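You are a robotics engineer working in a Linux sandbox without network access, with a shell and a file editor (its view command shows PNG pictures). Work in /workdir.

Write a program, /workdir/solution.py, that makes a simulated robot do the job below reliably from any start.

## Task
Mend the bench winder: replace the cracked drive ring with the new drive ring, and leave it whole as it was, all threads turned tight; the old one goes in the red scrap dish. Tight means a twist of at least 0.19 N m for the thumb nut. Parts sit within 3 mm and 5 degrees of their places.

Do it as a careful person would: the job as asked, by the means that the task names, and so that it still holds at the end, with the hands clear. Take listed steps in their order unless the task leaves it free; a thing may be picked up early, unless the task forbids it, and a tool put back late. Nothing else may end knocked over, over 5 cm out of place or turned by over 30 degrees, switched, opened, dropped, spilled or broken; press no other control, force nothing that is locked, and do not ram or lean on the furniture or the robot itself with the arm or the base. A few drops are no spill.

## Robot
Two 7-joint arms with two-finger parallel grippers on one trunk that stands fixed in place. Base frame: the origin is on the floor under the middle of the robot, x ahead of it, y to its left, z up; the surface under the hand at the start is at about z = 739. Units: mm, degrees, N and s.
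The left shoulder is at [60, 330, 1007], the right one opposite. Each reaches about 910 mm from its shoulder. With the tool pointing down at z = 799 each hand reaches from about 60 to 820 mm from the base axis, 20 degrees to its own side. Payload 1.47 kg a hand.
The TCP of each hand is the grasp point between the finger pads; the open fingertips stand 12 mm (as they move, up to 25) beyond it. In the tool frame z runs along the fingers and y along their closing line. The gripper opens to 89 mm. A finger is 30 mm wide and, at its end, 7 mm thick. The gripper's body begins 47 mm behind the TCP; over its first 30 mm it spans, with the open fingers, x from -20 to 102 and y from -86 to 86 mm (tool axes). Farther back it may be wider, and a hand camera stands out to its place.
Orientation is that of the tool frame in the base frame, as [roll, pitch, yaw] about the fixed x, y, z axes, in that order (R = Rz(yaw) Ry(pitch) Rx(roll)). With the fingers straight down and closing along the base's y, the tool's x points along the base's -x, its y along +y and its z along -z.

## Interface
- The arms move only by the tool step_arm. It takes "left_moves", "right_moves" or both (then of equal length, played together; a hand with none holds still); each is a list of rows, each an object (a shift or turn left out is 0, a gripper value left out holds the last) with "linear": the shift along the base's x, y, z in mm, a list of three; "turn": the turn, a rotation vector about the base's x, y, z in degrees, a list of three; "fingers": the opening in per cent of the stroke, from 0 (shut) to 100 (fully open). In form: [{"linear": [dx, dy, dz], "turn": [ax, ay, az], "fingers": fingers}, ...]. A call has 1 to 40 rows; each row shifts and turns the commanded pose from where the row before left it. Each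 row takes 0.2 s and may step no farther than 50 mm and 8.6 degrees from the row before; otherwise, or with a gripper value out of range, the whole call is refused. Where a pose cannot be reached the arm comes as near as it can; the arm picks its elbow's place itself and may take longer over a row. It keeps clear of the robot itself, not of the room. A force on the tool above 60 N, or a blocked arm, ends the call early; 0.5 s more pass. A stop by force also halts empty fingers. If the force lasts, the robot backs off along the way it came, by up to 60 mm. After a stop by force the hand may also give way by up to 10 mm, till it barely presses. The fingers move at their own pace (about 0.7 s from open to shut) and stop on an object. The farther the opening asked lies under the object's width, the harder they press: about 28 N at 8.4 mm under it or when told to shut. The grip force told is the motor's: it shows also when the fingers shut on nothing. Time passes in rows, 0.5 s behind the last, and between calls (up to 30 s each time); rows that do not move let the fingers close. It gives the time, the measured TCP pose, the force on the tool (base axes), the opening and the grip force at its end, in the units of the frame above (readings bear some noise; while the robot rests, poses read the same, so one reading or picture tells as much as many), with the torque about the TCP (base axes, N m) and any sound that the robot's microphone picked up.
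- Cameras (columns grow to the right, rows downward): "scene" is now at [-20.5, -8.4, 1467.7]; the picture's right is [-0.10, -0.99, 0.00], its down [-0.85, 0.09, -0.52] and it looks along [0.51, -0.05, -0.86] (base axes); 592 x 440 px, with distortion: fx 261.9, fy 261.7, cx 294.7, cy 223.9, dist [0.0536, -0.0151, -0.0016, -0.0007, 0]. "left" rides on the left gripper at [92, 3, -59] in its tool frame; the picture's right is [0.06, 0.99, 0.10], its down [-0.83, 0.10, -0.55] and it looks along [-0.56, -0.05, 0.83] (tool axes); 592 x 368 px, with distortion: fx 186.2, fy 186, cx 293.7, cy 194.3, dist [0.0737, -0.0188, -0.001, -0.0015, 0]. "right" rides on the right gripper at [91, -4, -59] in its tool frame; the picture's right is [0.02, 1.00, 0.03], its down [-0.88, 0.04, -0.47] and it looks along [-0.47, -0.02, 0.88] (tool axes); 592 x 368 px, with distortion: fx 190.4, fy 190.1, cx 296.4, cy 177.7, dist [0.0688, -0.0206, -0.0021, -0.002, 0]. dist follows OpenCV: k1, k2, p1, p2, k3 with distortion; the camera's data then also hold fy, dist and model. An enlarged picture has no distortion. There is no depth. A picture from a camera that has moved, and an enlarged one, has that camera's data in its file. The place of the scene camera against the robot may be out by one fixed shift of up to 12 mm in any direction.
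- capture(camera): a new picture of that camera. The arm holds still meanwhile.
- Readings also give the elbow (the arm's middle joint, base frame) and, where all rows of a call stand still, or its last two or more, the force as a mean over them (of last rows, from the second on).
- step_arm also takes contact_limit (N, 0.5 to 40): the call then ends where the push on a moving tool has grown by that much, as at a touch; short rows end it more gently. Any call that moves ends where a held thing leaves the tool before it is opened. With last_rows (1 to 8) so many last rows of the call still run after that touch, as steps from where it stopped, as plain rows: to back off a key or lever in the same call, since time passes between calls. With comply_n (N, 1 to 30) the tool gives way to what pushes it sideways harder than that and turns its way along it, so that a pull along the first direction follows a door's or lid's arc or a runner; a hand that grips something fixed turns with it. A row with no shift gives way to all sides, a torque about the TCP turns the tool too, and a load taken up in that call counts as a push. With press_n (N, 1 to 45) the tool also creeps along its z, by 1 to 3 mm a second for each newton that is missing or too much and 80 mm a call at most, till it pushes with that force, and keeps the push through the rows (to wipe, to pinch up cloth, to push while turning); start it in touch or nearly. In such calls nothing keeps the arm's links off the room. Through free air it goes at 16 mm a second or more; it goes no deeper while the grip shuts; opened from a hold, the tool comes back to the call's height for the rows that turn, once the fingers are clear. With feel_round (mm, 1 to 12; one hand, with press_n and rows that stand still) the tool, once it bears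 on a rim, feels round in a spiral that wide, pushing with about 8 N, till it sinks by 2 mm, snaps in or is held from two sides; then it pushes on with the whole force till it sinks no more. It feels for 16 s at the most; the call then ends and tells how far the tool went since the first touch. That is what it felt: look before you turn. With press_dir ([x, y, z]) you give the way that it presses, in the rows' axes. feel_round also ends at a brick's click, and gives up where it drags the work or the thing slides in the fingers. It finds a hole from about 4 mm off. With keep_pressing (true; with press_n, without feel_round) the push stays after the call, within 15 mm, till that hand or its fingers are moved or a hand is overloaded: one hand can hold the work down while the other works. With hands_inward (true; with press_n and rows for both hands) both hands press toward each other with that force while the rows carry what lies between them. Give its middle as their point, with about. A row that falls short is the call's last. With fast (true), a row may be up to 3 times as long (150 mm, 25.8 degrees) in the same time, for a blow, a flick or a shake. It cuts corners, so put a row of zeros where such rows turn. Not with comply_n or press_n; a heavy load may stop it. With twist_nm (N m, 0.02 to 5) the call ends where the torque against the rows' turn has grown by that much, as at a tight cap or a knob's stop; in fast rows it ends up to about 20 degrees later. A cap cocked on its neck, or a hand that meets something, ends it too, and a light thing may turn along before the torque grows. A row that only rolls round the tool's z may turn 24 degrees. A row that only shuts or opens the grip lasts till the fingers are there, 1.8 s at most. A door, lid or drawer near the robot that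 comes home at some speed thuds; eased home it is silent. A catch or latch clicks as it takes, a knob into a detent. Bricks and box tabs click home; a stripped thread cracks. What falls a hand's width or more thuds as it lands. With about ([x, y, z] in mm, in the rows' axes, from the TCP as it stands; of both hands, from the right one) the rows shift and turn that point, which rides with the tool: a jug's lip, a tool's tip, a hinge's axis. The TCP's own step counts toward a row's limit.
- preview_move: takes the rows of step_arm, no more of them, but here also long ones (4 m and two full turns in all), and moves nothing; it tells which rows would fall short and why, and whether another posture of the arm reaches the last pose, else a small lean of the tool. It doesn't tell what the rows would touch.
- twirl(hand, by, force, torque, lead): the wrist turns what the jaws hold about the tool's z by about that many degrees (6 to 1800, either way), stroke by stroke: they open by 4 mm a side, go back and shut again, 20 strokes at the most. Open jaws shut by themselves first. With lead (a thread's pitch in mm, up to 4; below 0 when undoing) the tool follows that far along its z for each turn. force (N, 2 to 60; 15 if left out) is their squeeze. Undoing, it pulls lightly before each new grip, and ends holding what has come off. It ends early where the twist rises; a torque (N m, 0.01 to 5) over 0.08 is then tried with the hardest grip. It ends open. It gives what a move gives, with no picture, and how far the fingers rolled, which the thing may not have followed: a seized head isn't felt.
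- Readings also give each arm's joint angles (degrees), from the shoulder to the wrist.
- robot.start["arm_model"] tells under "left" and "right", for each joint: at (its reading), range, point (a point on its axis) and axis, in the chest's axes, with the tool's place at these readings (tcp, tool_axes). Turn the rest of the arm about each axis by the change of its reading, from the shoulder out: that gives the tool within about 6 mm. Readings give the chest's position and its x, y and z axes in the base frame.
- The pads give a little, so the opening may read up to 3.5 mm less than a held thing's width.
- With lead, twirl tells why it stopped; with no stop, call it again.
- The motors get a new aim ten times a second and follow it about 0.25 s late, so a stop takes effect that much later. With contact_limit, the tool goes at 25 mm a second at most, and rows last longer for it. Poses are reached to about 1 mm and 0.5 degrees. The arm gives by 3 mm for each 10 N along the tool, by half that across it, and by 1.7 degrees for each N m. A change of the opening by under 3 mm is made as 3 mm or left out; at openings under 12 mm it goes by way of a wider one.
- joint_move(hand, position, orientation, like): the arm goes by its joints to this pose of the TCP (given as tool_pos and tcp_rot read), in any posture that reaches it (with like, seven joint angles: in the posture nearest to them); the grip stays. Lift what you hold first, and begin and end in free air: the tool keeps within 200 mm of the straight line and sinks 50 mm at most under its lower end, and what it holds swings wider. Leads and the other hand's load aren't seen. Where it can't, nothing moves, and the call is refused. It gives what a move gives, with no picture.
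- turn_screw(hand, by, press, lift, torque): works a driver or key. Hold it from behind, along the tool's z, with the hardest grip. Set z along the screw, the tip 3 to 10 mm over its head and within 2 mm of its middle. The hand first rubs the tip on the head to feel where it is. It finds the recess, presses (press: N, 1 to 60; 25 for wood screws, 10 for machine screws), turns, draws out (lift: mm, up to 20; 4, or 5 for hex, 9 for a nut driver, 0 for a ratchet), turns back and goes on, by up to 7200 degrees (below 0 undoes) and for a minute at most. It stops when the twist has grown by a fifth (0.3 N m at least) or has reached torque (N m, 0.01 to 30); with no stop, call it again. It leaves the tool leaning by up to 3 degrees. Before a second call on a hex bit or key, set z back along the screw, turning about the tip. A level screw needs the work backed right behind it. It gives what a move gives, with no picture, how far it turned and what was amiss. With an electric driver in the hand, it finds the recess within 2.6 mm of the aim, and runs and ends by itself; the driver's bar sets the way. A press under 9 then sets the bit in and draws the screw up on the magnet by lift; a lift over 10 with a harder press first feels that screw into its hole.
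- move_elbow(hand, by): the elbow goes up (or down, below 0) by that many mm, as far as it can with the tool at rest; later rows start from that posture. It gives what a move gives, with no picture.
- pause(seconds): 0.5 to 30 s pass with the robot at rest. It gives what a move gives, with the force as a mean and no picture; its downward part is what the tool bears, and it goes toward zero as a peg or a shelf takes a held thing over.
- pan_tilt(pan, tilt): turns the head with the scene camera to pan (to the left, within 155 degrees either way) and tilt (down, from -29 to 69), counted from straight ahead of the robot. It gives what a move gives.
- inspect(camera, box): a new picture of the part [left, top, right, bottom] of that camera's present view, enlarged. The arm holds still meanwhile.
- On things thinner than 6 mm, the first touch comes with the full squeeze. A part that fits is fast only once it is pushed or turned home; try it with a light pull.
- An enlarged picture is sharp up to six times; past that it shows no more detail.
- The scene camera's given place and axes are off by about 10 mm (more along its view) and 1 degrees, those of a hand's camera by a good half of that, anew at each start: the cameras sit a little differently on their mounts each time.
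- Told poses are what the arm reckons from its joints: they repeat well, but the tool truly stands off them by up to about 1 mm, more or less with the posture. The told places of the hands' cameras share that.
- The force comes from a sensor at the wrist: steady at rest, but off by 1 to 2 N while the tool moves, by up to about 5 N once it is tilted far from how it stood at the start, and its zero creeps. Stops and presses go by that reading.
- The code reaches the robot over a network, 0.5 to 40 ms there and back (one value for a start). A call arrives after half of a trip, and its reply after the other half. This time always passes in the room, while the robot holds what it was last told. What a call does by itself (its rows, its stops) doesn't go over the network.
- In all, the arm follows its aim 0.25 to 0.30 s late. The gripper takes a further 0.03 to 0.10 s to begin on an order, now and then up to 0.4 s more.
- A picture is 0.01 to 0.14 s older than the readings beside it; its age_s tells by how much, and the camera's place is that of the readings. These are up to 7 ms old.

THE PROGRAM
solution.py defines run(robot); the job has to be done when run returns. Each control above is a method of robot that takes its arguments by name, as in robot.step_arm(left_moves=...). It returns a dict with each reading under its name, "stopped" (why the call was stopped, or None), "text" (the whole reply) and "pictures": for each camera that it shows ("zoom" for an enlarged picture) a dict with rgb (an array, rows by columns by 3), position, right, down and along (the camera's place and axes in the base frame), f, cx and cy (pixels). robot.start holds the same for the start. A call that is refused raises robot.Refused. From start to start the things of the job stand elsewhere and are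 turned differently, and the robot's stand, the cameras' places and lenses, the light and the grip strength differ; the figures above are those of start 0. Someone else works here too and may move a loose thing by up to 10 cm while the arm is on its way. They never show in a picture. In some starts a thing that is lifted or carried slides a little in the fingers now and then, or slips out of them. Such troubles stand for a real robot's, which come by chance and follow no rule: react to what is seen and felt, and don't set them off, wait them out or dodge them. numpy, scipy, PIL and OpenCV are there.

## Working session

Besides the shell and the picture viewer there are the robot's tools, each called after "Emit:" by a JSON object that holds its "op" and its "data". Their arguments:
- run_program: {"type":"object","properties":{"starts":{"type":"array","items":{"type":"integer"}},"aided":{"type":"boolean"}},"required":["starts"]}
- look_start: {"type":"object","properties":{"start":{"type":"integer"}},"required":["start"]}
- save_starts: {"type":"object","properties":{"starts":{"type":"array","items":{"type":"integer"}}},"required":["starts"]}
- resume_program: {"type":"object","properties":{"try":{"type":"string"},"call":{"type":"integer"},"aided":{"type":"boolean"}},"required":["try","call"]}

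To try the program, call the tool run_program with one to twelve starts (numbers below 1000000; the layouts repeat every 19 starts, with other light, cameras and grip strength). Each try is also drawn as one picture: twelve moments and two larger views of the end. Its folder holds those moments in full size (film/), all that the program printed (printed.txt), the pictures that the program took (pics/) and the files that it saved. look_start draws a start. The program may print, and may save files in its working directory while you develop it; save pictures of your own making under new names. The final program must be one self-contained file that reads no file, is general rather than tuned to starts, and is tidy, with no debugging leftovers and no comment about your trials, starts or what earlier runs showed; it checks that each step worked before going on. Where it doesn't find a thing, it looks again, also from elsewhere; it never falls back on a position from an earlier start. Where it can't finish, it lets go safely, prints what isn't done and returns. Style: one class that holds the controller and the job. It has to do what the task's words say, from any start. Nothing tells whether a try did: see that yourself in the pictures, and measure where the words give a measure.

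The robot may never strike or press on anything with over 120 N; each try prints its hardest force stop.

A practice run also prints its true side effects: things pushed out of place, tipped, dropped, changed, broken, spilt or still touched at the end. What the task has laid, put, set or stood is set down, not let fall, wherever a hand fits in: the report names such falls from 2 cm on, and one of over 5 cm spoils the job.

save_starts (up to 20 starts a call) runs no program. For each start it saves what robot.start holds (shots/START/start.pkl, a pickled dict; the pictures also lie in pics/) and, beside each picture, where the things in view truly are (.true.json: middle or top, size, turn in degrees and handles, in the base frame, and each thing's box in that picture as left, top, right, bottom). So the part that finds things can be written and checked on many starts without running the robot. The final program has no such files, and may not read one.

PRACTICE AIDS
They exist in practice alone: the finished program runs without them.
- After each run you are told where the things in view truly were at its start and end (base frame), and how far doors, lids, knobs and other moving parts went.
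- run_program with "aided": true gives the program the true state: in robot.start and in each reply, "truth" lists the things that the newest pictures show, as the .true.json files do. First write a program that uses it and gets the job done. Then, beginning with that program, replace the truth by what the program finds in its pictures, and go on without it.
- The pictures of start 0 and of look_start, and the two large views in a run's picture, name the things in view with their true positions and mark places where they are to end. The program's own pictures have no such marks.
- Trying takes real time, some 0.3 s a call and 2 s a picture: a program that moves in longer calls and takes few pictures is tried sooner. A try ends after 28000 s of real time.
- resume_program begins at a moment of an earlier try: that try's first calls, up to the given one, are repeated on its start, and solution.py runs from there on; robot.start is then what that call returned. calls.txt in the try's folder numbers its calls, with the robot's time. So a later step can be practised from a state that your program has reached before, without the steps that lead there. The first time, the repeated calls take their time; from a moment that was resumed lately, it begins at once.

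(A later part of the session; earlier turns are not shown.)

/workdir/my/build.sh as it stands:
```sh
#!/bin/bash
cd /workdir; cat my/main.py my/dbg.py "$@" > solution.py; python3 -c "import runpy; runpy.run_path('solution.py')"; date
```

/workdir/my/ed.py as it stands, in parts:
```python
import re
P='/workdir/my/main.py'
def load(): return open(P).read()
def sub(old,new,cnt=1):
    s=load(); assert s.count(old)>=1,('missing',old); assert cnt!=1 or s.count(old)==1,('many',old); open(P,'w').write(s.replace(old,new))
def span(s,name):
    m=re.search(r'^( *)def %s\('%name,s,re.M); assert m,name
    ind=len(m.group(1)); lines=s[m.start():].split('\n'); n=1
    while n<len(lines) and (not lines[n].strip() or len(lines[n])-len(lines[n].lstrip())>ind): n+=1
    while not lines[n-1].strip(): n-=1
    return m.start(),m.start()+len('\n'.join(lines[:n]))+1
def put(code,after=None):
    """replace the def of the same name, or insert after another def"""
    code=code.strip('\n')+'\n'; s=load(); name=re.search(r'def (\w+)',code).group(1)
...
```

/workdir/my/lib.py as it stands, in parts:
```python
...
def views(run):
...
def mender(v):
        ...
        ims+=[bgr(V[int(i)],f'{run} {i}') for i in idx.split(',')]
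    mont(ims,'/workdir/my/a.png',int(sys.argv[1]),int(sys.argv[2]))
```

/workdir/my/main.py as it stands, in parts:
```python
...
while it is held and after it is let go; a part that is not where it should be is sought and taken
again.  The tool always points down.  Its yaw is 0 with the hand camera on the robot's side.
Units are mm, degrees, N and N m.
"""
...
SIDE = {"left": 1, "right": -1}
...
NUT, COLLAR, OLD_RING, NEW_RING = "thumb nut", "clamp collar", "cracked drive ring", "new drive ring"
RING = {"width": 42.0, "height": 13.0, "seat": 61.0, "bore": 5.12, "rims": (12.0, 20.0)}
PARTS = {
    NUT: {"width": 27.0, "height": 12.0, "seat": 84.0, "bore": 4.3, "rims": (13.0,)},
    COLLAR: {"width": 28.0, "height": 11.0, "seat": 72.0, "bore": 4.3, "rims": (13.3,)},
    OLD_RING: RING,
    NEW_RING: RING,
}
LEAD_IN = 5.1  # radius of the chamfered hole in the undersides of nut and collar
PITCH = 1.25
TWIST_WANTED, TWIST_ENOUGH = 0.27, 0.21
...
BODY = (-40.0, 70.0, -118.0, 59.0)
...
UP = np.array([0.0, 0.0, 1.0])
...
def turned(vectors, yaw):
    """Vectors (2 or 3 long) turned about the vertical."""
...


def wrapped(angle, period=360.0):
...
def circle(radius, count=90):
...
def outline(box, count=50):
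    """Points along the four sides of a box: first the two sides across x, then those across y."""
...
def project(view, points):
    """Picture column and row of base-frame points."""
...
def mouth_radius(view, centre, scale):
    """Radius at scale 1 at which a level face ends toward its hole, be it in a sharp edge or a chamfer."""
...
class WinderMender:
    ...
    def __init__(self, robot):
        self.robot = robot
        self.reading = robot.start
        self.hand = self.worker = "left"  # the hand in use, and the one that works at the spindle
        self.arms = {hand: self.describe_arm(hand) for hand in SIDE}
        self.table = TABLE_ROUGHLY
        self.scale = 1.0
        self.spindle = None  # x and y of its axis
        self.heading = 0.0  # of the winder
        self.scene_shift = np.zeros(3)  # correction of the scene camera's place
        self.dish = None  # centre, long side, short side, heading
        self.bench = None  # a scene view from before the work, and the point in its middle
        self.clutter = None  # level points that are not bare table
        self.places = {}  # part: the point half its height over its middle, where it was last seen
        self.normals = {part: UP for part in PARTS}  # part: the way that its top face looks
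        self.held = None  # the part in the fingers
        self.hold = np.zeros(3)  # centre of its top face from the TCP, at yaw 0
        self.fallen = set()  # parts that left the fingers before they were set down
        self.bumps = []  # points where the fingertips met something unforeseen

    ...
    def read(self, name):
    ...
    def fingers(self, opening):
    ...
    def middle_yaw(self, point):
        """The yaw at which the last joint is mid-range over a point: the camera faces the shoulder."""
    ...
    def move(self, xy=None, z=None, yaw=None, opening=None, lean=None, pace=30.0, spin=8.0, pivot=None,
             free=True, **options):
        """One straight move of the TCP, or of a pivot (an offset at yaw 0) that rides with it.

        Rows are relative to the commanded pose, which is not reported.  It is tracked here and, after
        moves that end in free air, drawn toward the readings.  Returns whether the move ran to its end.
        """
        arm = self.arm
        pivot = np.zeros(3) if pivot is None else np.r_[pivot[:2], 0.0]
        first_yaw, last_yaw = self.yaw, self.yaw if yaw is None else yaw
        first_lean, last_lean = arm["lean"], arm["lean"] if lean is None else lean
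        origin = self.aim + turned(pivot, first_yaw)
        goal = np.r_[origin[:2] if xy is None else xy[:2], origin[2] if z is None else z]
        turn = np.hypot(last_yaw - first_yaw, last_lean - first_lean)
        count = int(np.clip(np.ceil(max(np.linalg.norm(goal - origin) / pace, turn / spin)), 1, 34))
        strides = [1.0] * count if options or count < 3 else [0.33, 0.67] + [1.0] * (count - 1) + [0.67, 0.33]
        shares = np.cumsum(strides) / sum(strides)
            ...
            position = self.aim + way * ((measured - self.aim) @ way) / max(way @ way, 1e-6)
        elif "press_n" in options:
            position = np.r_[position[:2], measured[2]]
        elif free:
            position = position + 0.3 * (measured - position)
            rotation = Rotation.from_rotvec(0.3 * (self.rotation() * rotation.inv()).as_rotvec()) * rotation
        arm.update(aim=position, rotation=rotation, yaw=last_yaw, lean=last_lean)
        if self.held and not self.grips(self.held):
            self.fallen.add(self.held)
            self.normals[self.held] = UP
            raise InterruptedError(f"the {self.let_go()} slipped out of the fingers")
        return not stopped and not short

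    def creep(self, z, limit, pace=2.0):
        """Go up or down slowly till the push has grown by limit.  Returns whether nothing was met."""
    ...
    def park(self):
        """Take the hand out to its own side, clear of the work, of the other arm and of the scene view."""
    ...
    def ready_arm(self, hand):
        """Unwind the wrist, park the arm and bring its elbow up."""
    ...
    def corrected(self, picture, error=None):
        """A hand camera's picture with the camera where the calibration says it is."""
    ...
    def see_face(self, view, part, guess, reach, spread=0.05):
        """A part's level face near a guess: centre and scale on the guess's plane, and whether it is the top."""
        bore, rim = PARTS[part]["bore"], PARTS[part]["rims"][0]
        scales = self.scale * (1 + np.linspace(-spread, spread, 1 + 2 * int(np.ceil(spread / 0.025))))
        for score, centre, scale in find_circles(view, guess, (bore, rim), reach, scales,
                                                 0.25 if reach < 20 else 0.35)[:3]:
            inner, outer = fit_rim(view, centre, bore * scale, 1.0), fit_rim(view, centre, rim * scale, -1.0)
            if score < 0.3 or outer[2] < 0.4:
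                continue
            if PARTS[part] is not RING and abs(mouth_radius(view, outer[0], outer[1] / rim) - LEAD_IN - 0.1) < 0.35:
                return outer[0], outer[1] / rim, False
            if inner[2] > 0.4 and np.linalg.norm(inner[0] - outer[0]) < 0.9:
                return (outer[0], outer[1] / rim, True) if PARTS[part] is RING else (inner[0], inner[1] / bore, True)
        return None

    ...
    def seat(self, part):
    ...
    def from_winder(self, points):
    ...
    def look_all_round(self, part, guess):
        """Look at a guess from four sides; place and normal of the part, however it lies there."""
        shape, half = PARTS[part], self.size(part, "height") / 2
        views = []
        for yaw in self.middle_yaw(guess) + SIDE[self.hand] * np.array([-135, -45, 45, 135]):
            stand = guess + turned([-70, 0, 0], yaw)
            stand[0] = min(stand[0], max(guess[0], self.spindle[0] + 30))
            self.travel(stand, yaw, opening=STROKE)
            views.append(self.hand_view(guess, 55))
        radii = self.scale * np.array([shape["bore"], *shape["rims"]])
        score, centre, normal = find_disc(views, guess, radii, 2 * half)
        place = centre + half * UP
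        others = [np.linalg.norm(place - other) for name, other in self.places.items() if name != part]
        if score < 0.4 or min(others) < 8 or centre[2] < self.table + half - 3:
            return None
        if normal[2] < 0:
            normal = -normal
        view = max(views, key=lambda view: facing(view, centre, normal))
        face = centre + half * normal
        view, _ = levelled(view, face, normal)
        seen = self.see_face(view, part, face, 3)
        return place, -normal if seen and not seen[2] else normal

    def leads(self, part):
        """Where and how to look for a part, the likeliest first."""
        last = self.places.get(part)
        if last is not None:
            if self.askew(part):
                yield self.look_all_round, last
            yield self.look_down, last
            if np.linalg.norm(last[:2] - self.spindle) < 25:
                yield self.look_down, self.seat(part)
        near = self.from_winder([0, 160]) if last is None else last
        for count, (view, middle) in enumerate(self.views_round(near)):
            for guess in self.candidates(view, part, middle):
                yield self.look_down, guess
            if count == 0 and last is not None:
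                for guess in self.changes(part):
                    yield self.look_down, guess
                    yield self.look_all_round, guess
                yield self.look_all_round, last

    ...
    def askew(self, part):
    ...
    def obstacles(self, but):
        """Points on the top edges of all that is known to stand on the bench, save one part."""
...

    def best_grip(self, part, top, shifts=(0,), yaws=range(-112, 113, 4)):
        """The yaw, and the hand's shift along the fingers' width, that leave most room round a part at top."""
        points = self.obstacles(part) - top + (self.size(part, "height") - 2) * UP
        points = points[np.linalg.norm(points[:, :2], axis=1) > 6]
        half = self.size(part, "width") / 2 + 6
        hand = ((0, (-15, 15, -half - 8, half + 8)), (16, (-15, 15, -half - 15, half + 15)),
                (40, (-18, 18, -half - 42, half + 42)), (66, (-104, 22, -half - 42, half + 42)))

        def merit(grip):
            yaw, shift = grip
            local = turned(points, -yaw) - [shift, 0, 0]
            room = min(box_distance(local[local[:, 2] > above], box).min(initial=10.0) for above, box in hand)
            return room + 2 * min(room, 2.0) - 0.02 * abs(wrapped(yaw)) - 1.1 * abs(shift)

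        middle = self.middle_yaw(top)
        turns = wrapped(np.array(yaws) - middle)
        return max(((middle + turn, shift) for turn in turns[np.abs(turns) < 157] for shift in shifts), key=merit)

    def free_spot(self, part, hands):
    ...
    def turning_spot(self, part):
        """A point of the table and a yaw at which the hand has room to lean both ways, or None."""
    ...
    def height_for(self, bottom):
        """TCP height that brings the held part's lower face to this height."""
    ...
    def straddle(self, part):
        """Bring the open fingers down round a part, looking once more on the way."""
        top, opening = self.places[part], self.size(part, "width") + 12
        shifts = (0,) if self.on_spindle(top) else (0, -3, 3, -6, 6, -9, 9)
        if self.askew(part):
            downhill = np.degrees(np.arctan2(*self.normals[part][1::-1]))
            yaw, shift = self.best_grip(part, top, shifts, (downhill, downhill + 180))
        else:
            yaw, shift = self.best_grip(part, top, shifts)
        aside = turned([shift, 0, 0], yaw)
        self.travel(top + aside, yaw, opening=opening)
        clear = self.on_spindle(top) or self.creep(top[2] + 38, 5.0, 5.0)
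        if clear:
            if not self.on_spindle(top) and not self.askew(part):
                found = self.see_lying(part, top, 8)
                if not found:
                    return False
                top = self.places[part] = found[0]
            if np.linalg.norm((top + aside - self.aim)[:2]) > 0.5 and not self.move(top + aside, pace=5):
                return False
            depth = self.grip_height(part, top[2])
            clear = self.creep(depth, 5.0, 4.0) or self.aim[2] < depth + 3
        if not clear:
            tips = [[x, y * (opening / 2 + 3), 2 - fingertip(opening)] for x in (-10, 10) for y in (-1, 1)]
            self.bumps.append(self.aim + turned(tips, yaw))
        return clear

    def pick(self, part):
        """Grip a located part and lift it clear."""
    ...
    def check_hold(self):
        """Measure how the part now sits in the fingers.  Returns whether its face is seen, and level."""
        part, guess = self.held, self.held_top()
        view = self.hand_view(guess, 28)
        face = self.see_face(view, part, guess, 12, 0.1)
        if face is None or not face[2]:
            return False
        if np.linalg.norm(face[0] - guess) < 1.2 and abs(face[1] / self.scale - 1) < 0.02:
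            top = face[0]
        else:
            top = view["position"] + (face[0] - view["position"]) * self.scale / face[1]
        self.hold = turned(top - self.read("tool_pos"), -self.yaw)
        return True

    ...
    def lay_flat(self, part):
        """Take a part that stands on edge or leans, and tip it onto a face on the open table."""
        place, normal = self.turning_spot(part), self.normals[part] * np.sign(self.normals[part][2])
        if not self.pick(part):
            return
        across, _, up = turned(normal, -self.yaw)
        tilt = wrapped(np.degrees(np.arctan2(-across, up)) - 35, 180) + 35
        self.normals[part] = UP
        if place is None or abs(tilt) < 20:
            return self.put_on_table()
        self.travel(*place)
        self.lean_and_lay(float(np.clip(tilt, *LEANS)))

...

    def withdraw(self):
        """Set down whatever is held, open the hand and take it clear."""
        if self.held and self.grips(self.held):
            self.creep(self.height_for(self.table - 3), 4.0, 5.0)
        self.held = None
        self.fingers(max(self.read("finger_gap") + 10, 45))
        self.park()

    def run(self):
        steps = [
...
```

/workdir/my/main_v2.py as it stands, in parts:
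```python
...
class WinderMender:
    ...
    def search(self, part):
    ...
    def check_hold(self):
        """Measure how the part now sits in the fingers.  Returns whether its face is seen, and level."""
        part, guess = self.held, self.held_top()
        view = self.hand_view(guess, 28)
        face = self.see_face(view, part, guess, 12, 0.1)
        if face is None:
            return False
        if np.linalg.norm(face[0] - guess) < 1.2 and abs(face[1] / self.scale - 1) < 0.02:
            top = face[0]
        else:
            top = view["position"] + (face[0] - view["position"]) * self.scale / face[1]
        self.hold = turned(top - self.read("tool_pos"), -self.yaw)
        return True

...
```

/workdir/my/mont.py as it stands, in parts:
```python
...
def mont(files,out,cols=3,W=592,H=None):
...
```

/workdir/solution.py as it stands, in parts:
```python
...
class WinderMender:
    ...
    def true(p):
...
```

```bash
cd /workdir && cp my/main.py my/main_v3.py && cat > my/e1.py <<'E'
from ed import *
sub('''        arm = self.arm
        pivot = np.zeros(3)''','''        if yaw is not None and abs(yaw - self.yaw) > 280:
            self.move(yaw=(self.yaw + yaw) / 2)
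        arm = self.arm
        pivot = np.zeros(3)''')
sub('''            self.fallen.add(self.held)
''','''            self.fallen.add(self.held)
            self.tumbled.add(self.held)
''')
sub('''        self.bumps = []  # points''','''        self.tumbled = set()  # parts that may have turned over at some time
        self.bumps = []  # points''')
sub('''LEAD_IN = 5.1  # radius of the chamfered hole in the undersides of nut and collar
''','')
sub('''            if PARTS[part] is not RING and abs(mouth_radius(view, outer[0], outer[1] / rim) - LEAD_IN - 0.1) < 0.35:
                return outer[0], outer[1] / rim, False
            if inner[2] > 0.4 and np.linalg.norm(inner[0] - outer[0]) < 0.9:
                return (outer[0], outer[1] / rim, True) if PARTS[part] is RING else (inner[0], inner[1] / bore, True)
''','''            centre, scale = outer[0], outer[1] / rim
            bored = inner[2] > 0.4 and np.linalg.norm(inner[0] - centre) < 0.9
            if PARTS[part] is RING:
                if bored:
                    return centre, scale, True
            elif part in self.tumbled and (1.13 < mouth_radius(view, centre, scale) / bore < 1.3
                                           or (bored and 1.04 < inner[1] / scale / bore < 1.2)):
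                return centre, scale, False
            elif bored:
                return inner[0], inner[1] / bore, True
''')
sub('''        """A part's level face near a guess: centre and scale on the guess's plane, and whether it is the top."""
''','''        """A part's level face near a guess: centre and scale on the guess's plane, and whether it is the top.

        The undersides of nut and collar are known by the chamfer that widens the hole.
        """
''')
sub('''        if face is None or not face[2]:
            return False
        if np.linalg.norm(face[0] - guess) < 1.2 and abs(face[1] / self.scale - 1) < 0.02:
''','''        if face is None:
            return False
        if not face[2] or (np.linalg.norm(face[0] - guess) < 1.2 and abs(face[1] / self.scale - 1) < 0.02):
''')
sub('''        near = self.from_winder([0, 160]) if last is None else last
''','''        self.tumbled.add(part)
        near = self.from_winder([0, 160]) if last is None else last
''')
sub('''        if normal[2] < 0:
            normal = -normal
''','''        if self.askew(part) and abs(normal @ self.normals[part]) > 0.9:
            return place, normal * np.sign(normal @ self.normals[part])
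        if normal[2] < 0:
            normal = -normal
''')
sub('''    def best_grip(self, part, top, shifts=(0,), yaws=range(-112, 113, 4)):''','''    def best_grip(self, part, top, shifts=(0,), liked=0.0, turns=range(-112, 113, 4)):''')
sub('''0.02 * abs(wrapped(yaw)) - 1.1''','''0.02 * abs(wrapped(yaw - liked)) - 1.1''')
sub('''        turns = wrapped(np.array(yaws) - middle)
        return max(((middle + turn, shift) for turn in turns[np.abs(turns) < 157] for shift in shifts), key=merit)
''','''        yaws = middle + wrapped(liked + np.array(turns) - middle)
        return max(((yaw, shift) for yaw in yaws if abs(yaw - middle) < 157 for shift in shifts), key=merit)
''')
sub('''            downhill = np.degrees(np.arctan2(*self.normals[part][1::-1]))
            yaw, shift = self.best_grip(part, top, shifts, (downhill, downhill + 180))
''','''            x, y, _ = self.normals[part]
            yaw, shift = self.best_grip(part, top, shifts, np.degrees(np.arctan2(-y, -x)), (0, 180))
''')
sub('''        place, normal = self.turning_spot(part), self.normals[part] * np.sign(self.normals[part][2])
        if not self.pick(part):
            return
        across, _, up = turned(normal, -self.yaw)
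''','''        place = self.turning_spot(part)
        if not self.pick(part):
            return
        across, _, up = turned(self.normals[part], -self.yaw)
''')
put('''
    def withdraw(self):
        """Set down whatever is held, open the hand and take it clear."""
        if self.held:
            lowest, self.held = self.height_for(self.table - 3), None
            self.creep(lowest, 4.0, 5.0)
        self.fingers(max(self.read("finger_gap") + 10, 45))
        self.park()
''')
sub('''again.  The tool always points down.  Its yaw is 0 with the hand camera on the robot's side.
Units are mm, degrees, N and N m.''','''again.  The tool points down, save to tip over a part that has fallen badly.  Its yaw is 0 with the
hand camera on the robot's side.  Units are mm, degrees, N and N m.''')
E
cd my && python3 e1.py && cd .. && cp my/main.py solution.py && python3 -c "import runpy; runpy.run_path('solution.py')"; python3 - <<'E'
import json,glob
for s in range(20):
    for f in glob.glob(f'/workdir/shots/{s}/pics/*scene*.true.json'):
        d=json.load(open(f)); d=d if isinstance(d,list) else d.get('things',d)
        print(s,[(t['name'][:7],t.get('tilt')) for t in d if 'ring' in t['name']],end='; ')
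E
```

```text
0 [('new dri', 0), ('cracked', 0)]; 1 [('new dri', 0), ('cracked', 0)]; 2 [('new dri', 0), ('cracked', 0)]; 3 [('new dri', 0), ('cracked', 0)]; 4 [('new dri', 0), ('cracked', 0)]; 5 [('new dri', 0), ('cracked', 0)]; 6 [('new dri', 0), ('cracked', 0)]; 7 [('new dri', 0), ('cracked', 0)]; 8 [('new dri', 0), ('cracked', 0)]; 9 [('new dri', 0), ('cracked', 0)]; 10 [('new dri', 0), ('cracked', 0)]; 11 [('new dri', 0), ('cracked', 0)]; 12 [('new dri', 0), ('cracked', 0)]; 13 [('new dri', 0), ('cracked', 0)]; 14 [('new dri', 0), ('cracked', 0)]; 15 [('new dri', 0), ('cracked', 0)]; 16 [('new dri', 0), ('cracked', 0)]; 17 [('new dri', 0), ('cracked', 0)]; 18 [('new dri', 0), ('cracked', 0)]; 19 [('new dri', 0), ('cracked', 0)]; 
```

Emit:
{"op": "run_program", "data": {"starts": [21,34,28]}}

```text
start 21: the program ran to its end; ended at 632 s after 377 calls; force stops 0; side effects: none; picture: runs/017_start21/film.png
truly, at the start (base frame, mm): new drive ring middle [606.0, 169.0, 755.0], turned -79.0 degrees; clamp collar middle [695.0, 62.0, 811.0], turned -93.0 degrees; thumb nut middle [695.0, 62.0, 822.0], turned -93.0 degrees; cracked drive ring middle [695.0, 62.0, 800.0], turned -93.0 degrees; red scrap dish top [642.0, -167.0, 753.0], turned -93.0 degrees; scrap dish middle [642.0, -167.0, 764.0], turned -93.0 degrees; bust section middle [605.0, -341.0, 768.0], turned -34.0 degrees; hip section middle [546.0, -500.0, 772.0], turned -76.0 degrees
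truly, at the end (base frame, mm): new drive ring middle [695.0, 62.0, 800.0], turned -84.0 degrees; clamp collar middle [696.0, 61.0, 811.0], turned -96.0 degrees; thumb nut middle [695.0, 62.0, 822.0], turned -179.0 degrees; cracked drive ring middle [645.0, -166.0, 760.0], turned -106.0 degrees; red scrap dish top [643.0, -167.0, 753.0], turned -93.0 degrees; hip section middle [546.0, -500.0, 772.0], turned -76.0 degrees
The thumb nut took a twist of 0.33 N m.
The winder is mended.

start 34: the program ran to its end; ended at 631 s after 372 calls; force stops 0; side effects: none; picture: runs/017_start34/film.png
truly, at the start (base frame, mm): new drive ring middle [720.0, 201.0, 741.0], turned -160.0 degrees; clamp collar middle [695.0, 53.0, 796.0], turned -87.0 degrees; thumb nut middle [695.0, 53.0, 807.0], turned -87.0 degrees; cracked drive ring middle [695.0, 53.0, 785.0], turned -87.0 degrees; red scrap dish top [669.0, -214.0, 739.0], turned -92.0 degrees; bust section middle [614.0, -372.0, 754.0], turned -93.0 degrees; scrap dish middle [669.0, -214.0, 749.0], turned -92.0 degrees
truly, at the end (base frame, mm): new drive ring middle [694.0, 54.0, 785.0], turned -173.0 degrees; clamp collar middle [694.0, 53.0, 796.0], turned -87.0 degrees; thumb nut middle [741.0, 125.0, 740.0], turned -81.0 degrees; cracked drive ring middle [671.0, -213.0, 745.0], turned -113.0 degrees; red scrap dish top [670.0, -214.0, 739.0], turned -92.0 degrees
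Looking again: the thumb nut slipped out of the fingers.
Stopped: the thumb nut could not be brought to its place. Not done: refit and tighten the thumb nut; see that the cracked ring is still in the dish.

start 28: the program ran to its end; ended at 564 s after 326 calls; force stops 0; side effects: none; picture: runs/017_start28/film.png
truly, at the start (base frame, mm): new drive ring middle [364.0, 333.0, 754.0], turned -141.0 degrees; clamp collar middle [353.0, 90.0, 816.0], turned -89.0 degrees; thumb nut middle [353.0, 90.0, 828.0], turned -89.0 degrees; cracked drive ring middle [353.0, 90.0, 804.0], turned -89.0 degrees; red scrap dish top [320.0, -169.0, 751.0], turned -89.0 degrees; scrap dish middle [320.0, -169.0, 760.0], turned -89.0 degrees; leaflet middle [610.0, 80.0, 873.0], turned -79.0 degrees; waist section middle [479.0, -311.0, 770.0], turned -139.0 degrees; bust section middle [354.0, -343.0, 765.0], turned -121.0 degrees
truly, at the end (base frame, mm): new drive ring middle [353.0, 90.0, 804.0], turned -118.0 degrees; clamp collar middle [352.0, 89.0, 816.0], turned -90.0 degrees; thumb nut middle [353.0, 90.0, 829.0], turned 150.0 degrees; cracked drive ring middle [321.0, -168.0, 757.0], turned -84.0 degrees; red scrap dish top [320.0, -169.0, 751.0], turned -89.0 degrees; hip section middle [342.0, -525.0, 768.0], turned -104.0 degrees; shoulder section middle [418.0, -442.0, 775.0], turned -99.0 degrees; cast iron foot middle [479.0, -595.0, 763.0], turned -105.0 degrees; bust section middle [354.0, -343.0, 765.0], turned -121.0 degrees
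The thumb nut took a twist of 0.28 N m.
The winder is mended.
```

```bash
cd /workdir && tail -32 runs/017_start34/calls.txt | cut -c1-260; ls runs/017_start34 runs/017_start34/pics | tail -8
```

```text
341 580.7 s step_arm
342 584.5 s step_arm
343 585.2 s step_arm
344 587.4 s step_arm
345 588.4 s step_arm
346 588.4 s inspect
347 589.6 s step_arm
348 593.4 s step_arm
349 594.2 s step_arm
350 596.4 s step_arm
351 597.3 s step_arm
352 597.4 s inspect
353 598.5 s step_arm
354 602.4 s step_arm
355 603.1 s step_arm
356 605.3 s step_arm
357 606.3 s step_arm
358 606.3 s inspect
359 607.4 s step_arm
360 611.3 s step_arm
361 612.0 s step_arm
362 614.2 s step_arm
363 615.2 s step_arm
364 615.2 s inspect
365 616.4 s step_arm
366 620.1 s step_arm
367 620.9 s step_arm
368 623.1 s step_arm
369 624.0 s step_arm
370 624.1 s inspect
371 625.2 s step_arm
372 631.1 s step_arm
397_zoom.json
397_zoom.png
404_zoom.json
404_zoom.png
410_zoom.json
410_zoom.png
416_zoom.json
416_zoom.png
```

View /workdir/runs/017_start34/film.png

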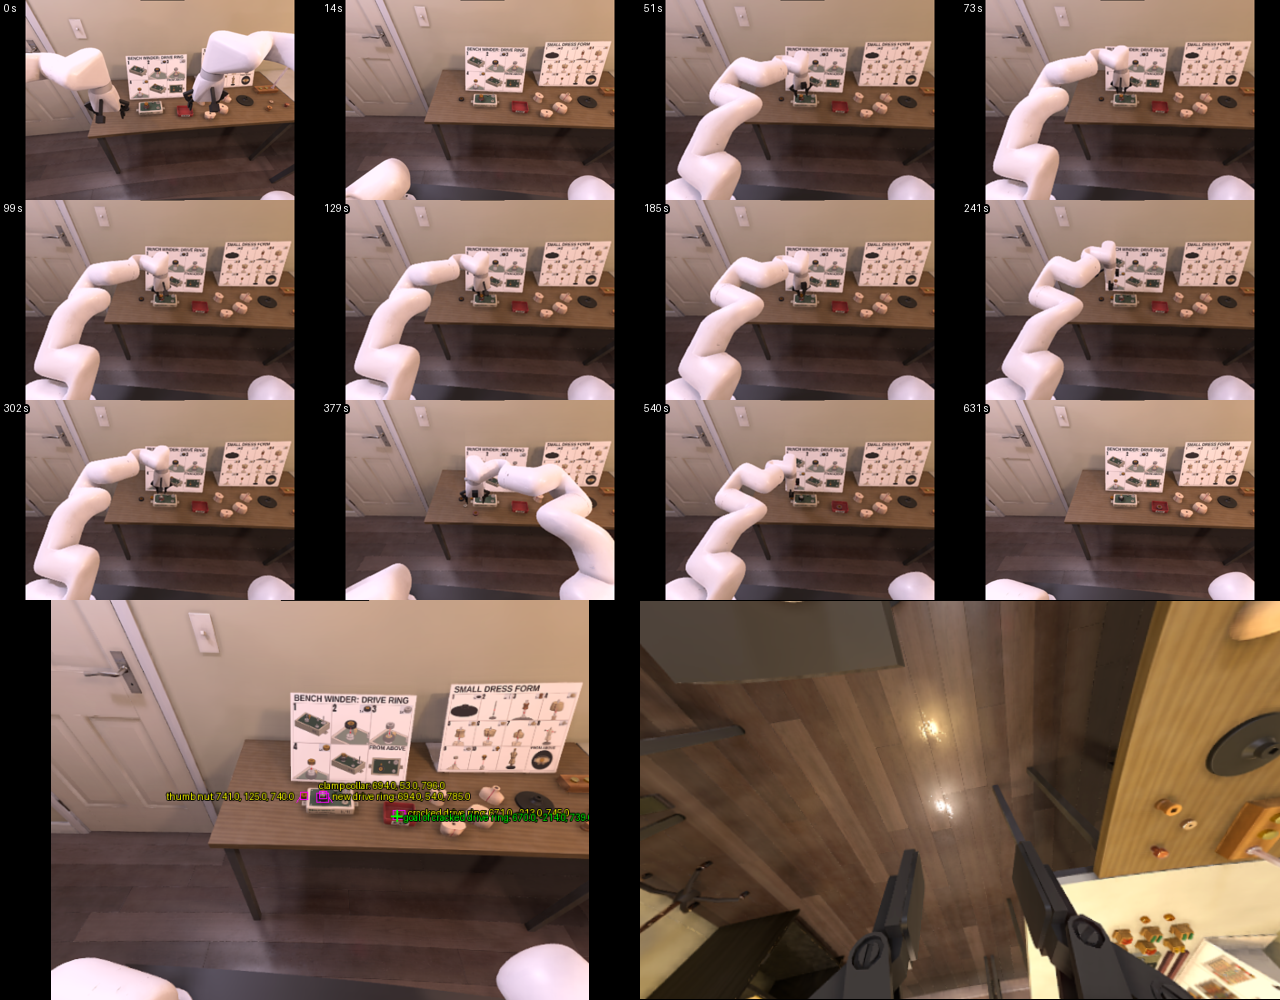

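```bash
cd /workdir && python3 - <<'E'
import pickle,numpy as np
np.set_printoptions(precision=1,suppress=True,linewidth=200)
s=pickle.load(open('shots/15/start.pkl','rb'))
for h in ('left','right'):
    m=s['arm_model'][h]; P=np.array(m['point'])+s['chest position']; T=np.array(m['tcp'])+s['chest position']
    print(h,P.tolist(),T,'\n',np.array(m['axis']).round(2).tolist(),m['range'])
    print([round(np.linalg.norm(P[a]-P[b]),1) for a,b in ((1,3),(3,5))],np.linalg.norm(T-P[5]))
E
cat > my/expR.py <<'E'

def script(m):
    for h in SIDE: m.ready_arm(h)
    for h in SIDE:
        m.hand = h; sh = m.arm['shoulder']
        for bearing in (0, -25):
            way = turned([1, 0], bearing * SIDE[h])
            for z in (755, 800, 865, 915):
                out = []
                m.move(sh + 400 * way, 950, m.middle_yaw(sh + 400 * way) - 140 * SIDE[h])
                for tilt in (0, 10, 20):
                    p0 = np.r_[sh + (660 + 4.3 * tilt) * way, z]
                    rows = [{'linear': (p0 - m.aim).tolist(), 'turn': (tilt * np.cross(np.r_[way, 0], UP)).tolist()}] + [{'linear': [*(2 * way), 0]}] * 39
                    r = m.robot.preview_move(**{h + '_moves': rows})
                    if not out and z == 755 and bearing == 0 and h == 'left': print(r['text'][:500])
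                    import re
                    k = re.search(r'[Rr]ows? (\d+)', r['text'])
                    out.append(k and 660 + 4.3 * tilt + 2 * (int(k.group(1)) - 1))
                print(h, bearing, z, out)
        m.park()
E
my/build.sh my/expR.py
```

```text
left [[60.1, 330.0, 1006.9], [60.1, 330.0, 1006.9], [28.700000000000003, 434.4, 1278.9], [73.5, 411.0, 1293.0], [367.20000000000005, 220.4, 1266.5], [367.20000000000005, 220.4, 1266.5], [428.40000000000003, 175.3, 1169.4]] [ 428.4  175.3 1019.7] 
 [[0.0, 0.0, -1.0], [0.96, 0.29, 0.0], [0.11, -0.36, -0.93], [0.51, 0.82, -0.26], [-0.77, 0.57, 0.29], [0.59, 0.81, 0.0], [0.0, -0.0, 1.0]] [[-175.0, 175.0], [-116.0, 118.0], [-175.0, 175.0], [-3.0, 181.0], [-175.0, 175.0], [-95.0, 178.0], [-175.0, 175.0]]
[np.float64(297.6), np.float64(351.1)] 258.2434703917991
right [[60.1, -330.0, 1006.9], [60.1, -330.0, 1006.9], [21.400000000000002, -418.2, 1283.6], [66.8, -395.4, 1297.2], [366.0, -215.4, 1260.6], [366.0, -215.4, 1260.6], [429.3, -173.0, 1163.7]] [ 429.4 -172.9 1013.9] 
 [[0.0, 0.0, 1.0], [-0.92, 0.4, 0.0], [-0.13, -0.3, 0.94], [-0.49, 0.85, 0.2], [0.79, 0.53, -0.32], [-0.56, 0.83, 0.0], [0.0, 0.0, -1.0]] [[-175.0, 175.0], [-116.0, 118.0], [-175.0, 175.0], [-3.0, 181.0], [-175.0, 175.0], [-95.0, 178.0], [-175.0, 175.0]]
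[np.float64(297.7), np.float64(351.1)] 258.2376812163553
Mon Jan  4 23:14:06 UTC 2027
```

Emit:
{"op": "run_program", "data": {"starts": [15], "aided": true}}

```text
start 15: the program ran to its end; ended at 43 s after 70 calls; force stops 0; side effects: none; picture: runs/018_start15/film.png
truly, at the start (base frame, mm): new drive ring middle [720.0, 201.0, 741.0], turned -160.0 degrees; clamp collar middle [695.0, 53.0, 796.0], turned -87.0 degrees; thumb nut middle [695.0, 53.0, 807.0], turned -87.0 degrees; cracked drive ring middle [695.0, 53.0, 785.0], turned -87.0 degrees; red scrap dish top [669.0, -214.0, 739.0], turned -92.0 degrees; scrap dish middle [669.0, -214.0, 749.0], turned -92.0 degrees; bust section middle [614.0, -372.0, 754.0], turned -93.0 degrees
truly, at the end (base frame, mm): new drive ring middle [720.0, 201.0, 741.0], turned -160.0 degrees; clamp collar middle [695.0, 53.0, 796.0], turned -87.0 degrees; thumb nut middle [695.0, 53.0, 807.0], turned -87.0 degrees; cracked drive ring middle [695.0, 53.0, 785.0], turned -87.0 degrees; red scrap dish top [669.0, -214.0, 739.0], turned -92.0 degrees
left hand would fall short: row 36, 37, 38, 39, 40 (row 36: the arm is stretched; short by 4.0 mm and 0.0 degrees; no clear posture reaches the last pose from here; it does with the tool turned by [-1.0, -15.0, 0.0] degrees about the base axes)
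left 0 755 [730.0, 771.0, 808.0]
left 0 800 [728.0, 771.0, 810.0]
left 0 865 [720.0, 767.0, 806.0]
left 0 915 [710.0, 757.0, 798.0]
left -25 755 [730.0, 773.0, 808.0]
left -25 800 [730.0, 771.0, 810.0]
left -25 865 [722.0, 767.0, 806.0]
left -25 915 [710.0, 757.0, 800.0]
right 0 755 [730.0, 771.0, 808.0]
right 0 800 [728.0, 771.0, 808.0]
right 0 865 [720.0, 765.0, 806.0]
right 0 915 [710.0, 757.0, 800.0]
right -25 755 [730.0, 771.0, 808.0]
right -25 800 [730.0, 771.0, 810.0]
right -25 865 [722.0, 767.0, 806.0]
right -25 915 [712.0, 757.0, 798.0]
```

```bash
cd /workdir && my/build.sh
```

```text
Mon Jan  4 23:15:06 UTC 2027
```

Emit:
{"op": "run_program", "data": {"starts": [34], "aided": true}}

```text
start 34: the program ran to its end; ended at 689 s after 449 calls; force stops 0; side effects: none; picture: runs/019_start34/film.png
truly, at the start (base frame, mm): new drive ring middle [720.0, 201.0, 741.0], turned -160.0 degrees; clamp collar middle [695.0, 53.0, 796.0], turned -87.0 degrees; thumb nut middle [695.0, 53.0, 807.0], turned -87.0 degrees; cracked drive ring middle [695.0, 53.0, 785.0], turned -87.0 degrees; red scrap dish top [669.0, -214.0, 739.0], turned -92.0 degrees; bust section middle [614.0, -372.0, 754.0], turned -93.0 degrees; scrap dish middle [669.0, -214.0, 749.0], turned -92.0 degrees
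truly, at the end (base frame, mm): new drive ring middle [694.0, 53.0, 785.0], turned -173.0 degrees; clamp collar middle [695.0, 53.0, 796.0], turned -94.0 degrees; thumb nut middle [695.0, 53.0, 807.0], turned 139.0 degrees; cracked drive ring middle [671.0, -214.0, 745.0], turned -103.0 degrees; red scrap dish top [669.0, -214.0, 739.0], turned -92.0 degrees
Looking again: the new drive ring slipped out of the fingers.
The thumb nut took a twist of 0.25 N m.
The winder is mended.
```

```bash
cd /workdir && grep "<try_winder" runs/019_start34/log.txt; cd my && python3 - <<'E'
from lib import *
import json
fs=sorted(glob.glob('/workdir/runs/017_start34/pics/*_zoom.json'))[-16:]
for f in fs:
    d=json.load(open(f)); print(f[-13:-10],np.round(d['position'],1), round(np.degrees(np.arctan2(d['along'][1],d['along'][0]))),end='; ')
mont([cv2.imread(f.replace('.json','.png')) for f in (fs[0],fs[2],fs[5],fs[-1])],'/workdir/my/a.png',2,560)
E
```

```text
    <try_winder True spindle [694.32 53.81] table 733.4 scale 0.932 heading 2.0 err [ 0.25 -4.96 0.34 -0.19 -0.36 0.19]
325 [729.8 214.2 923.1] -89; 331 [730.1 214.7 922.8] -90; 335 [730.9 216.  844.3] -90; 341 [730.3 214.9 924.1] -90; 347 [731.2 215.2 923. ] -90; 353 [730.  214.8 923.4] -90; 360 [730.4 215.2 923.4] -90; 366 [730.9 214.9 922.9] -90; 372 [730.1 215.  922.5] -90; 379 [731.1 215.3 923.7] -90; 385 [730.6 215.  923.5] -90; 391 [730.9 214.9 923.7] -90; 397 [730.2 215.  923.6] -90; 404 [730.6 214.8 923.2] -90; 410 [730.1 215.1 923.4] -90; 416 [730.1 215.5 923.4] -90; 
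```

View /workdir/my/a.png

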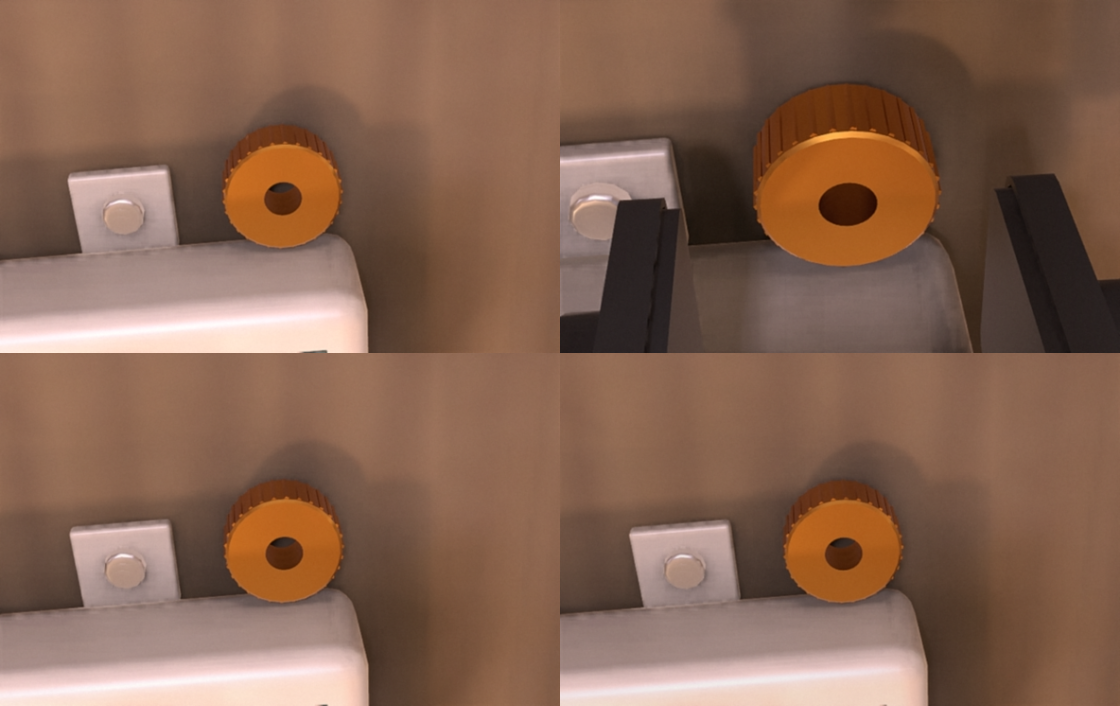

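```bash
cd /workdir && sed -n '283,312p' runs/017_start34/calls.txt | tr '\n' ';'; cd my && python3 - <<'E'
from lib import *
import json
V=views('019_start34'); v=V[20]; m=mender(v); m.bumps=[]; m.hand='left'; m.arms={'left':{'shoulder':np.array([60,330.]),'mount error':np.array([0.25,-4.96,0.34,-0.19,-0.36,0.19])}}
m.places={p:m.seat(p) for p in (COLLAR,NEW_RING)}
top=np.array([740.5,125.5,744.6]); print(m.best_grip(NUT,top,(0,-3,3,-6,6,-9,9)))
ims=[]
def draw(view):
    im=np.ascontiguousarray(view['rgb'][:,:,::-1])
    P=np.vstack([m.obstacles(NUT),np.c_[m.from_winder(outline(BODY)),np.full(200,m.table)]])
    for u,w in zip(*project(view,P)):
        if abs(u)<3000 and abs(w)<3000: cv2.circle(im,(int(u),int(w)),2,(255,0,0),-1)
    return im
for n in (325,335):
    f=f'/workdir/runs/017_start34/pics/{n}_zoom'; d=json.load(open(f+'.json')); d['rgb']=cv2.imread(f+'.png')[:,:,::-1]; d['position']=np.array(d['position'])
    ims.append(draw(m.corrected(d)))
W=[v for v in V if 'views_round' in v['by']]
print(len(W)); ims+=[draw(W[0]['view']),draw(W[-1]['view'])]
mont(ims,'/workdir/my/a.png',2,640)
E
```

```text
283 497.0 s inspect;284 498.1 s step_arm;285 501.9 s step_arm;286 502.7 s step_arm;287 504.9 s step_arm;288 505.8 s step_arm;289 505.9 s inspect;290 507.0 s step_arm;291 510.8 s step_arm;292 510.8 s inspect;293 511.8 s step_arm;294 512.9 s step_arm;295 513.7 s step_arm;296 516.1 s step_arm;297 517.1 s step_arm;298 517.1 s inspect;299 518.2 s step_arm;300 522.0 s step_arm;301 522.8 s step_arm;302 524.9 s step_arm;303 525.9 s step_arm;304 525.9 s inspect;305 527.1 s step_arm;306 530.8 s step_arm;307 531.6 s step_arm;308 533.8 s step_arm;309 534.8 s step_arm;310 534.8 s inspect;311 535.9 s step_arm;312 539.8 s step_arm;(np.float64(272.0), 0)
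6
```

View /workdir/my/a.png

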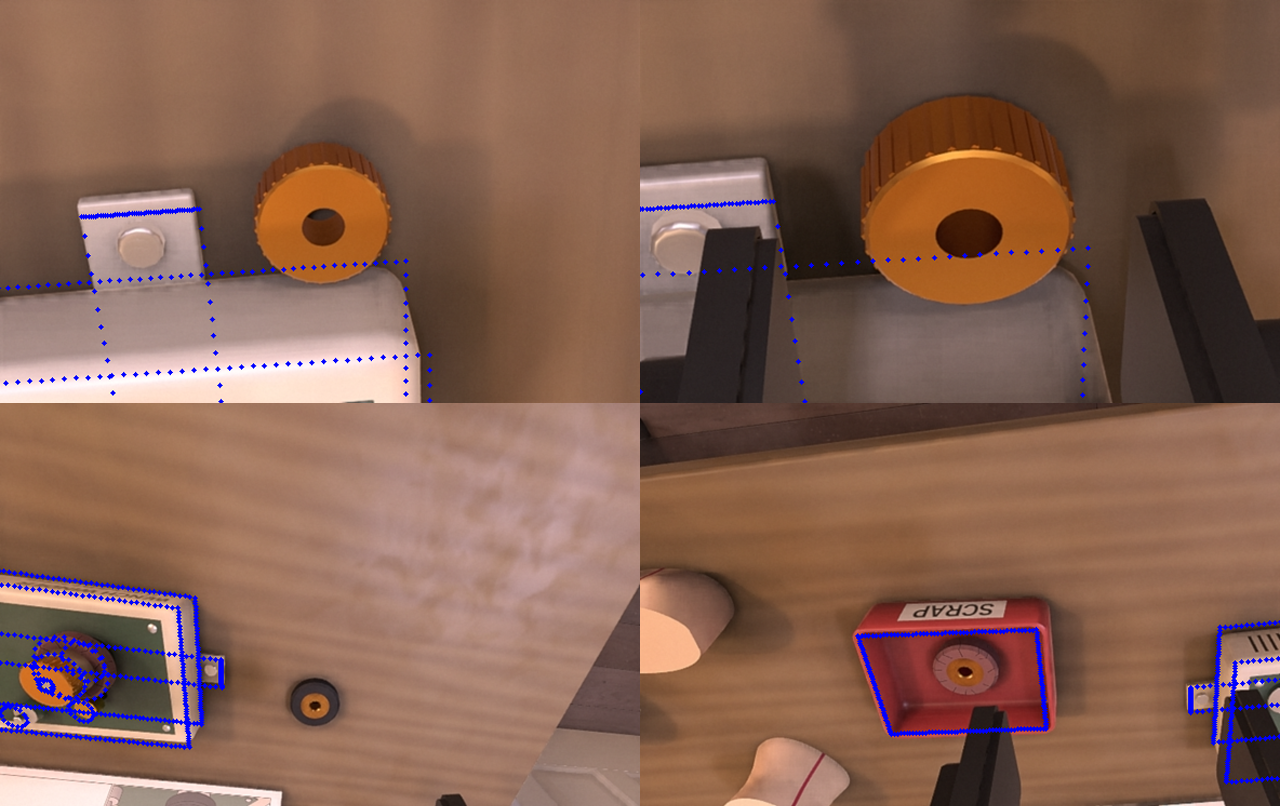

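```bash
cd /workdir && cat > solution.py <<'E'
import numpy as np
def run(robot):
    def go(rows, **k):
        r = robot.step_arm(left_moves=rows, **k); return r
    def show(n, r): print(n, r['left_tool_pos'], r['left_ft_force'], r['left_finger_gap'], bool(r['stopped']), 'reach' in r['text'])
    p = np.array(robot.start['left_tool_pos']); print(p)
    for shift in (0, 2, 4, 7):
        r = go([{'linear': [0, 0, 0]}])
        d = p + [0, shift, -40] - r['left_tool_pos']; go([{'linear': (d / 3).tolist()}] * 3)
        show(shift, go([{'linear': [0, 0, -2]}] * 34, contact_limit=4))
        go([{'linear': [0, 0, 20]}] * 2)
    go([{'linear': [0, 0, 20], 'fingers': 0}] * 2)
    for name, xy, z in (('plate', [722, 85], 820), ('lug', [706, 138], 790), ('screw', [706, 131], 790), ('table', [706, 160], 790)):
        r = go([{'linear': [0, 0, 0]}])
        go([{'linear': [0, 0, (860 - r['left_tool_pos'][2]) / 3]}] * 3 + [{'linear': [*((np.array(xy) - r['left_tool_pos'][:2]) / 2), 0]}] * 2 + [{'linear': [0, 0, 0]}] + [{'linear': [0, 0, (z - 860) / 4]}] * 4)
        show(name, go([{'linear': [0, 0, -1.5]}] * 34, contact_limit=3))
    go([{'linear': [0, 0, 20]}] * 3)
E
python3 - <<'E'
import json,glob,numpy as np
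for s in range(19):
    T={}
    for f in glob.glob(f'/workdir/shots/{s}/pics/*.true.json'):
        d=json.load(open(f)); d=d if isinstance(d,list) else d.get('things',d)
        for t in d: T.setdefault(t['name'],[]).append(t)
    c=np.array((T.get('thumb nut') or T.get('cracked drive ring'))[0]['centre'])
    print(s,c[:2],{(tuple((np.array(t['centre'])-c)[:2].astype(int).tolist()),tuple(t['size']),t.get('turn',t.get('yaw')),t['tilt']) for k in T if 'leaflet' in k for t in T[k]},(np.array(T['new drive ring'][0]['centre'])-c)[:2])
E
```

```text
0 [466.  86.] {((248, 52), (404.0, 185.0, 255.0), -80.0, 0)} [-77. 111.]
1 [503. 124.] {((219, -37), (453.0, 208.0, 286.0), -84.0, 0)} [ -4. 127.]
2 [695.  62.] set() [-89. 107.]
3 [477. -18.] {((210, -79), (406.0, 186.0, 257.0), -86.0, 0)} [-115.  131.]
4 [465.  72.] {((232, 97), (420.0, 193.0, 265.0), -91.0, 0)} [-54. 175.]
5 [526.  60.] set() [-66. 236.]
6 [554.  71.] {((218, -106), (448.0, 205.0, 283.0), -90.0, 0)} [-11. 133.]
7 [380.  88.] {((214, -110), (396.0, 181.0, 250.0), -94.0, 0)} [ 91. 252.]
8 [481.  96.] {((198, -43), (404.0, 185.0, 255.0), -91.0, 0)} [-109.   17.]
9 [353.  90.] {((257, -10), (400.0, 184.0, 253.0), -79.0, 0)} [ 11. 243.]
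10 [426.  45.] {((278, 14), (416.0, 191.0, 263.0), -86.0, 0)} [ 47. 109.]
11 [487. 156.] {((286, 9), (392.0, 180.0, 247.0), -79.0, 0)} [109.  87.]
12 [455.  58.] {((276, -42), (404.0, 185.0, 255.0), -94.0, 0)} [  2. 125.]
13 [423. 152.] {((228, 29), (392.0, 180.0, 247.0), -65.0, 0)} [-118.   98.]
14 [383. -17.] {((229, 51), (421.0, 193.0, 266.0), -106.0, 0)} [-34. 113.]
15 [695.  53.] set() [ 25. 148.]
16 [425.   3.] {((254, -135), (447.0, 205.0, 282.0), -93.0, 0)} [ 51. 142.]
17 [376. -13.] {((198, -128), (444.0, 204.0, 281.0), -95.0, 0)} [-53. 106.]
18 [441. -69.] {((193, -23), (440.0, 202.0, 278.0), -97.0, 0)} [ 14. 113.]
```

Emit:
{"op": "resume_program", "data": {"try": "017_start34", "call": 284, "aided": true}}

```text
start 34: the program ran to its end; ended at 569 s after 30 calls; force stops 0; side effects: none; picture: runs/020_start34/film.png
truly, at the start (base frame, mm): new drive ring middle [720.0, 201.0, 741.0], turned -160.0 degrees; clamp collar middle [695.0, 53.0, 796.0], turned -87.0 degrees; thumb nut middle [695.0, 53.0, 807.0], turned -87.0 degrees; cracked drive ring middle [695.0, 53.0, 785.0], turned -87.0 degrees; red scrap dish top [669.0, -214.0, 739.0], turned -92.0 degrees; bust section middle [614.0, -372.0, 754.0], turned -93.0 degrees; scrap dish middle [669.0, -214.0, 749.0], turned -92.0 degrees
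truly, at the end (base frame, mm): new drive ring middle [694.0, 54.0, 785.0], turned -173.0 degrees; clamp collar middle [694.0, 53.0, 796.0], turned -87.0 degrees; thumb nut middle [741.0, 125.0, 740.0], turned -81.0 degrees; cracked drive ring middle [671.0, -213.0, 745.0], turned -113.0 degrees; red scrap dish top [670.0, -214.0, 739.0], turned -92.0 degrees; leaflet middle [926.0, -32.0, 874.0], turned -88.0 degrees; scrap dish middle [670.0, -214.0, 749.0], turned -92.0 degrees
[737.5 125.4 860.5]
0 [737.8, 125.3, 791.7] [-0.6, 0.4, 0.4] 36.0 True False
2 [738.0, 127.0, 762.0] [0.2, 0.3, 0.1] 36.0 True False
4 [737.1, 130.4, 761.9] [-0.4, 0.2, -0.1] 36.0 True False
7 [737.8, 132.5, 762.0] [-0.6, 0.2, 0.0] 36.0 True False
plate [721.9, 85.3, 791.7] [-0.7, 0.4, 0.3] 0.0 True False
lug [705.6, 138.1, 764.4] [-0.3, 0.3, 0.0] 0.0 True False
screw [706.0, 131.6, 764.5] [0.0, 0.1, 0.0] 0.0 True False
table [706.0, 159.7, 758.2] [-0.1, 0.1, -0.1] 0.0 True False
```

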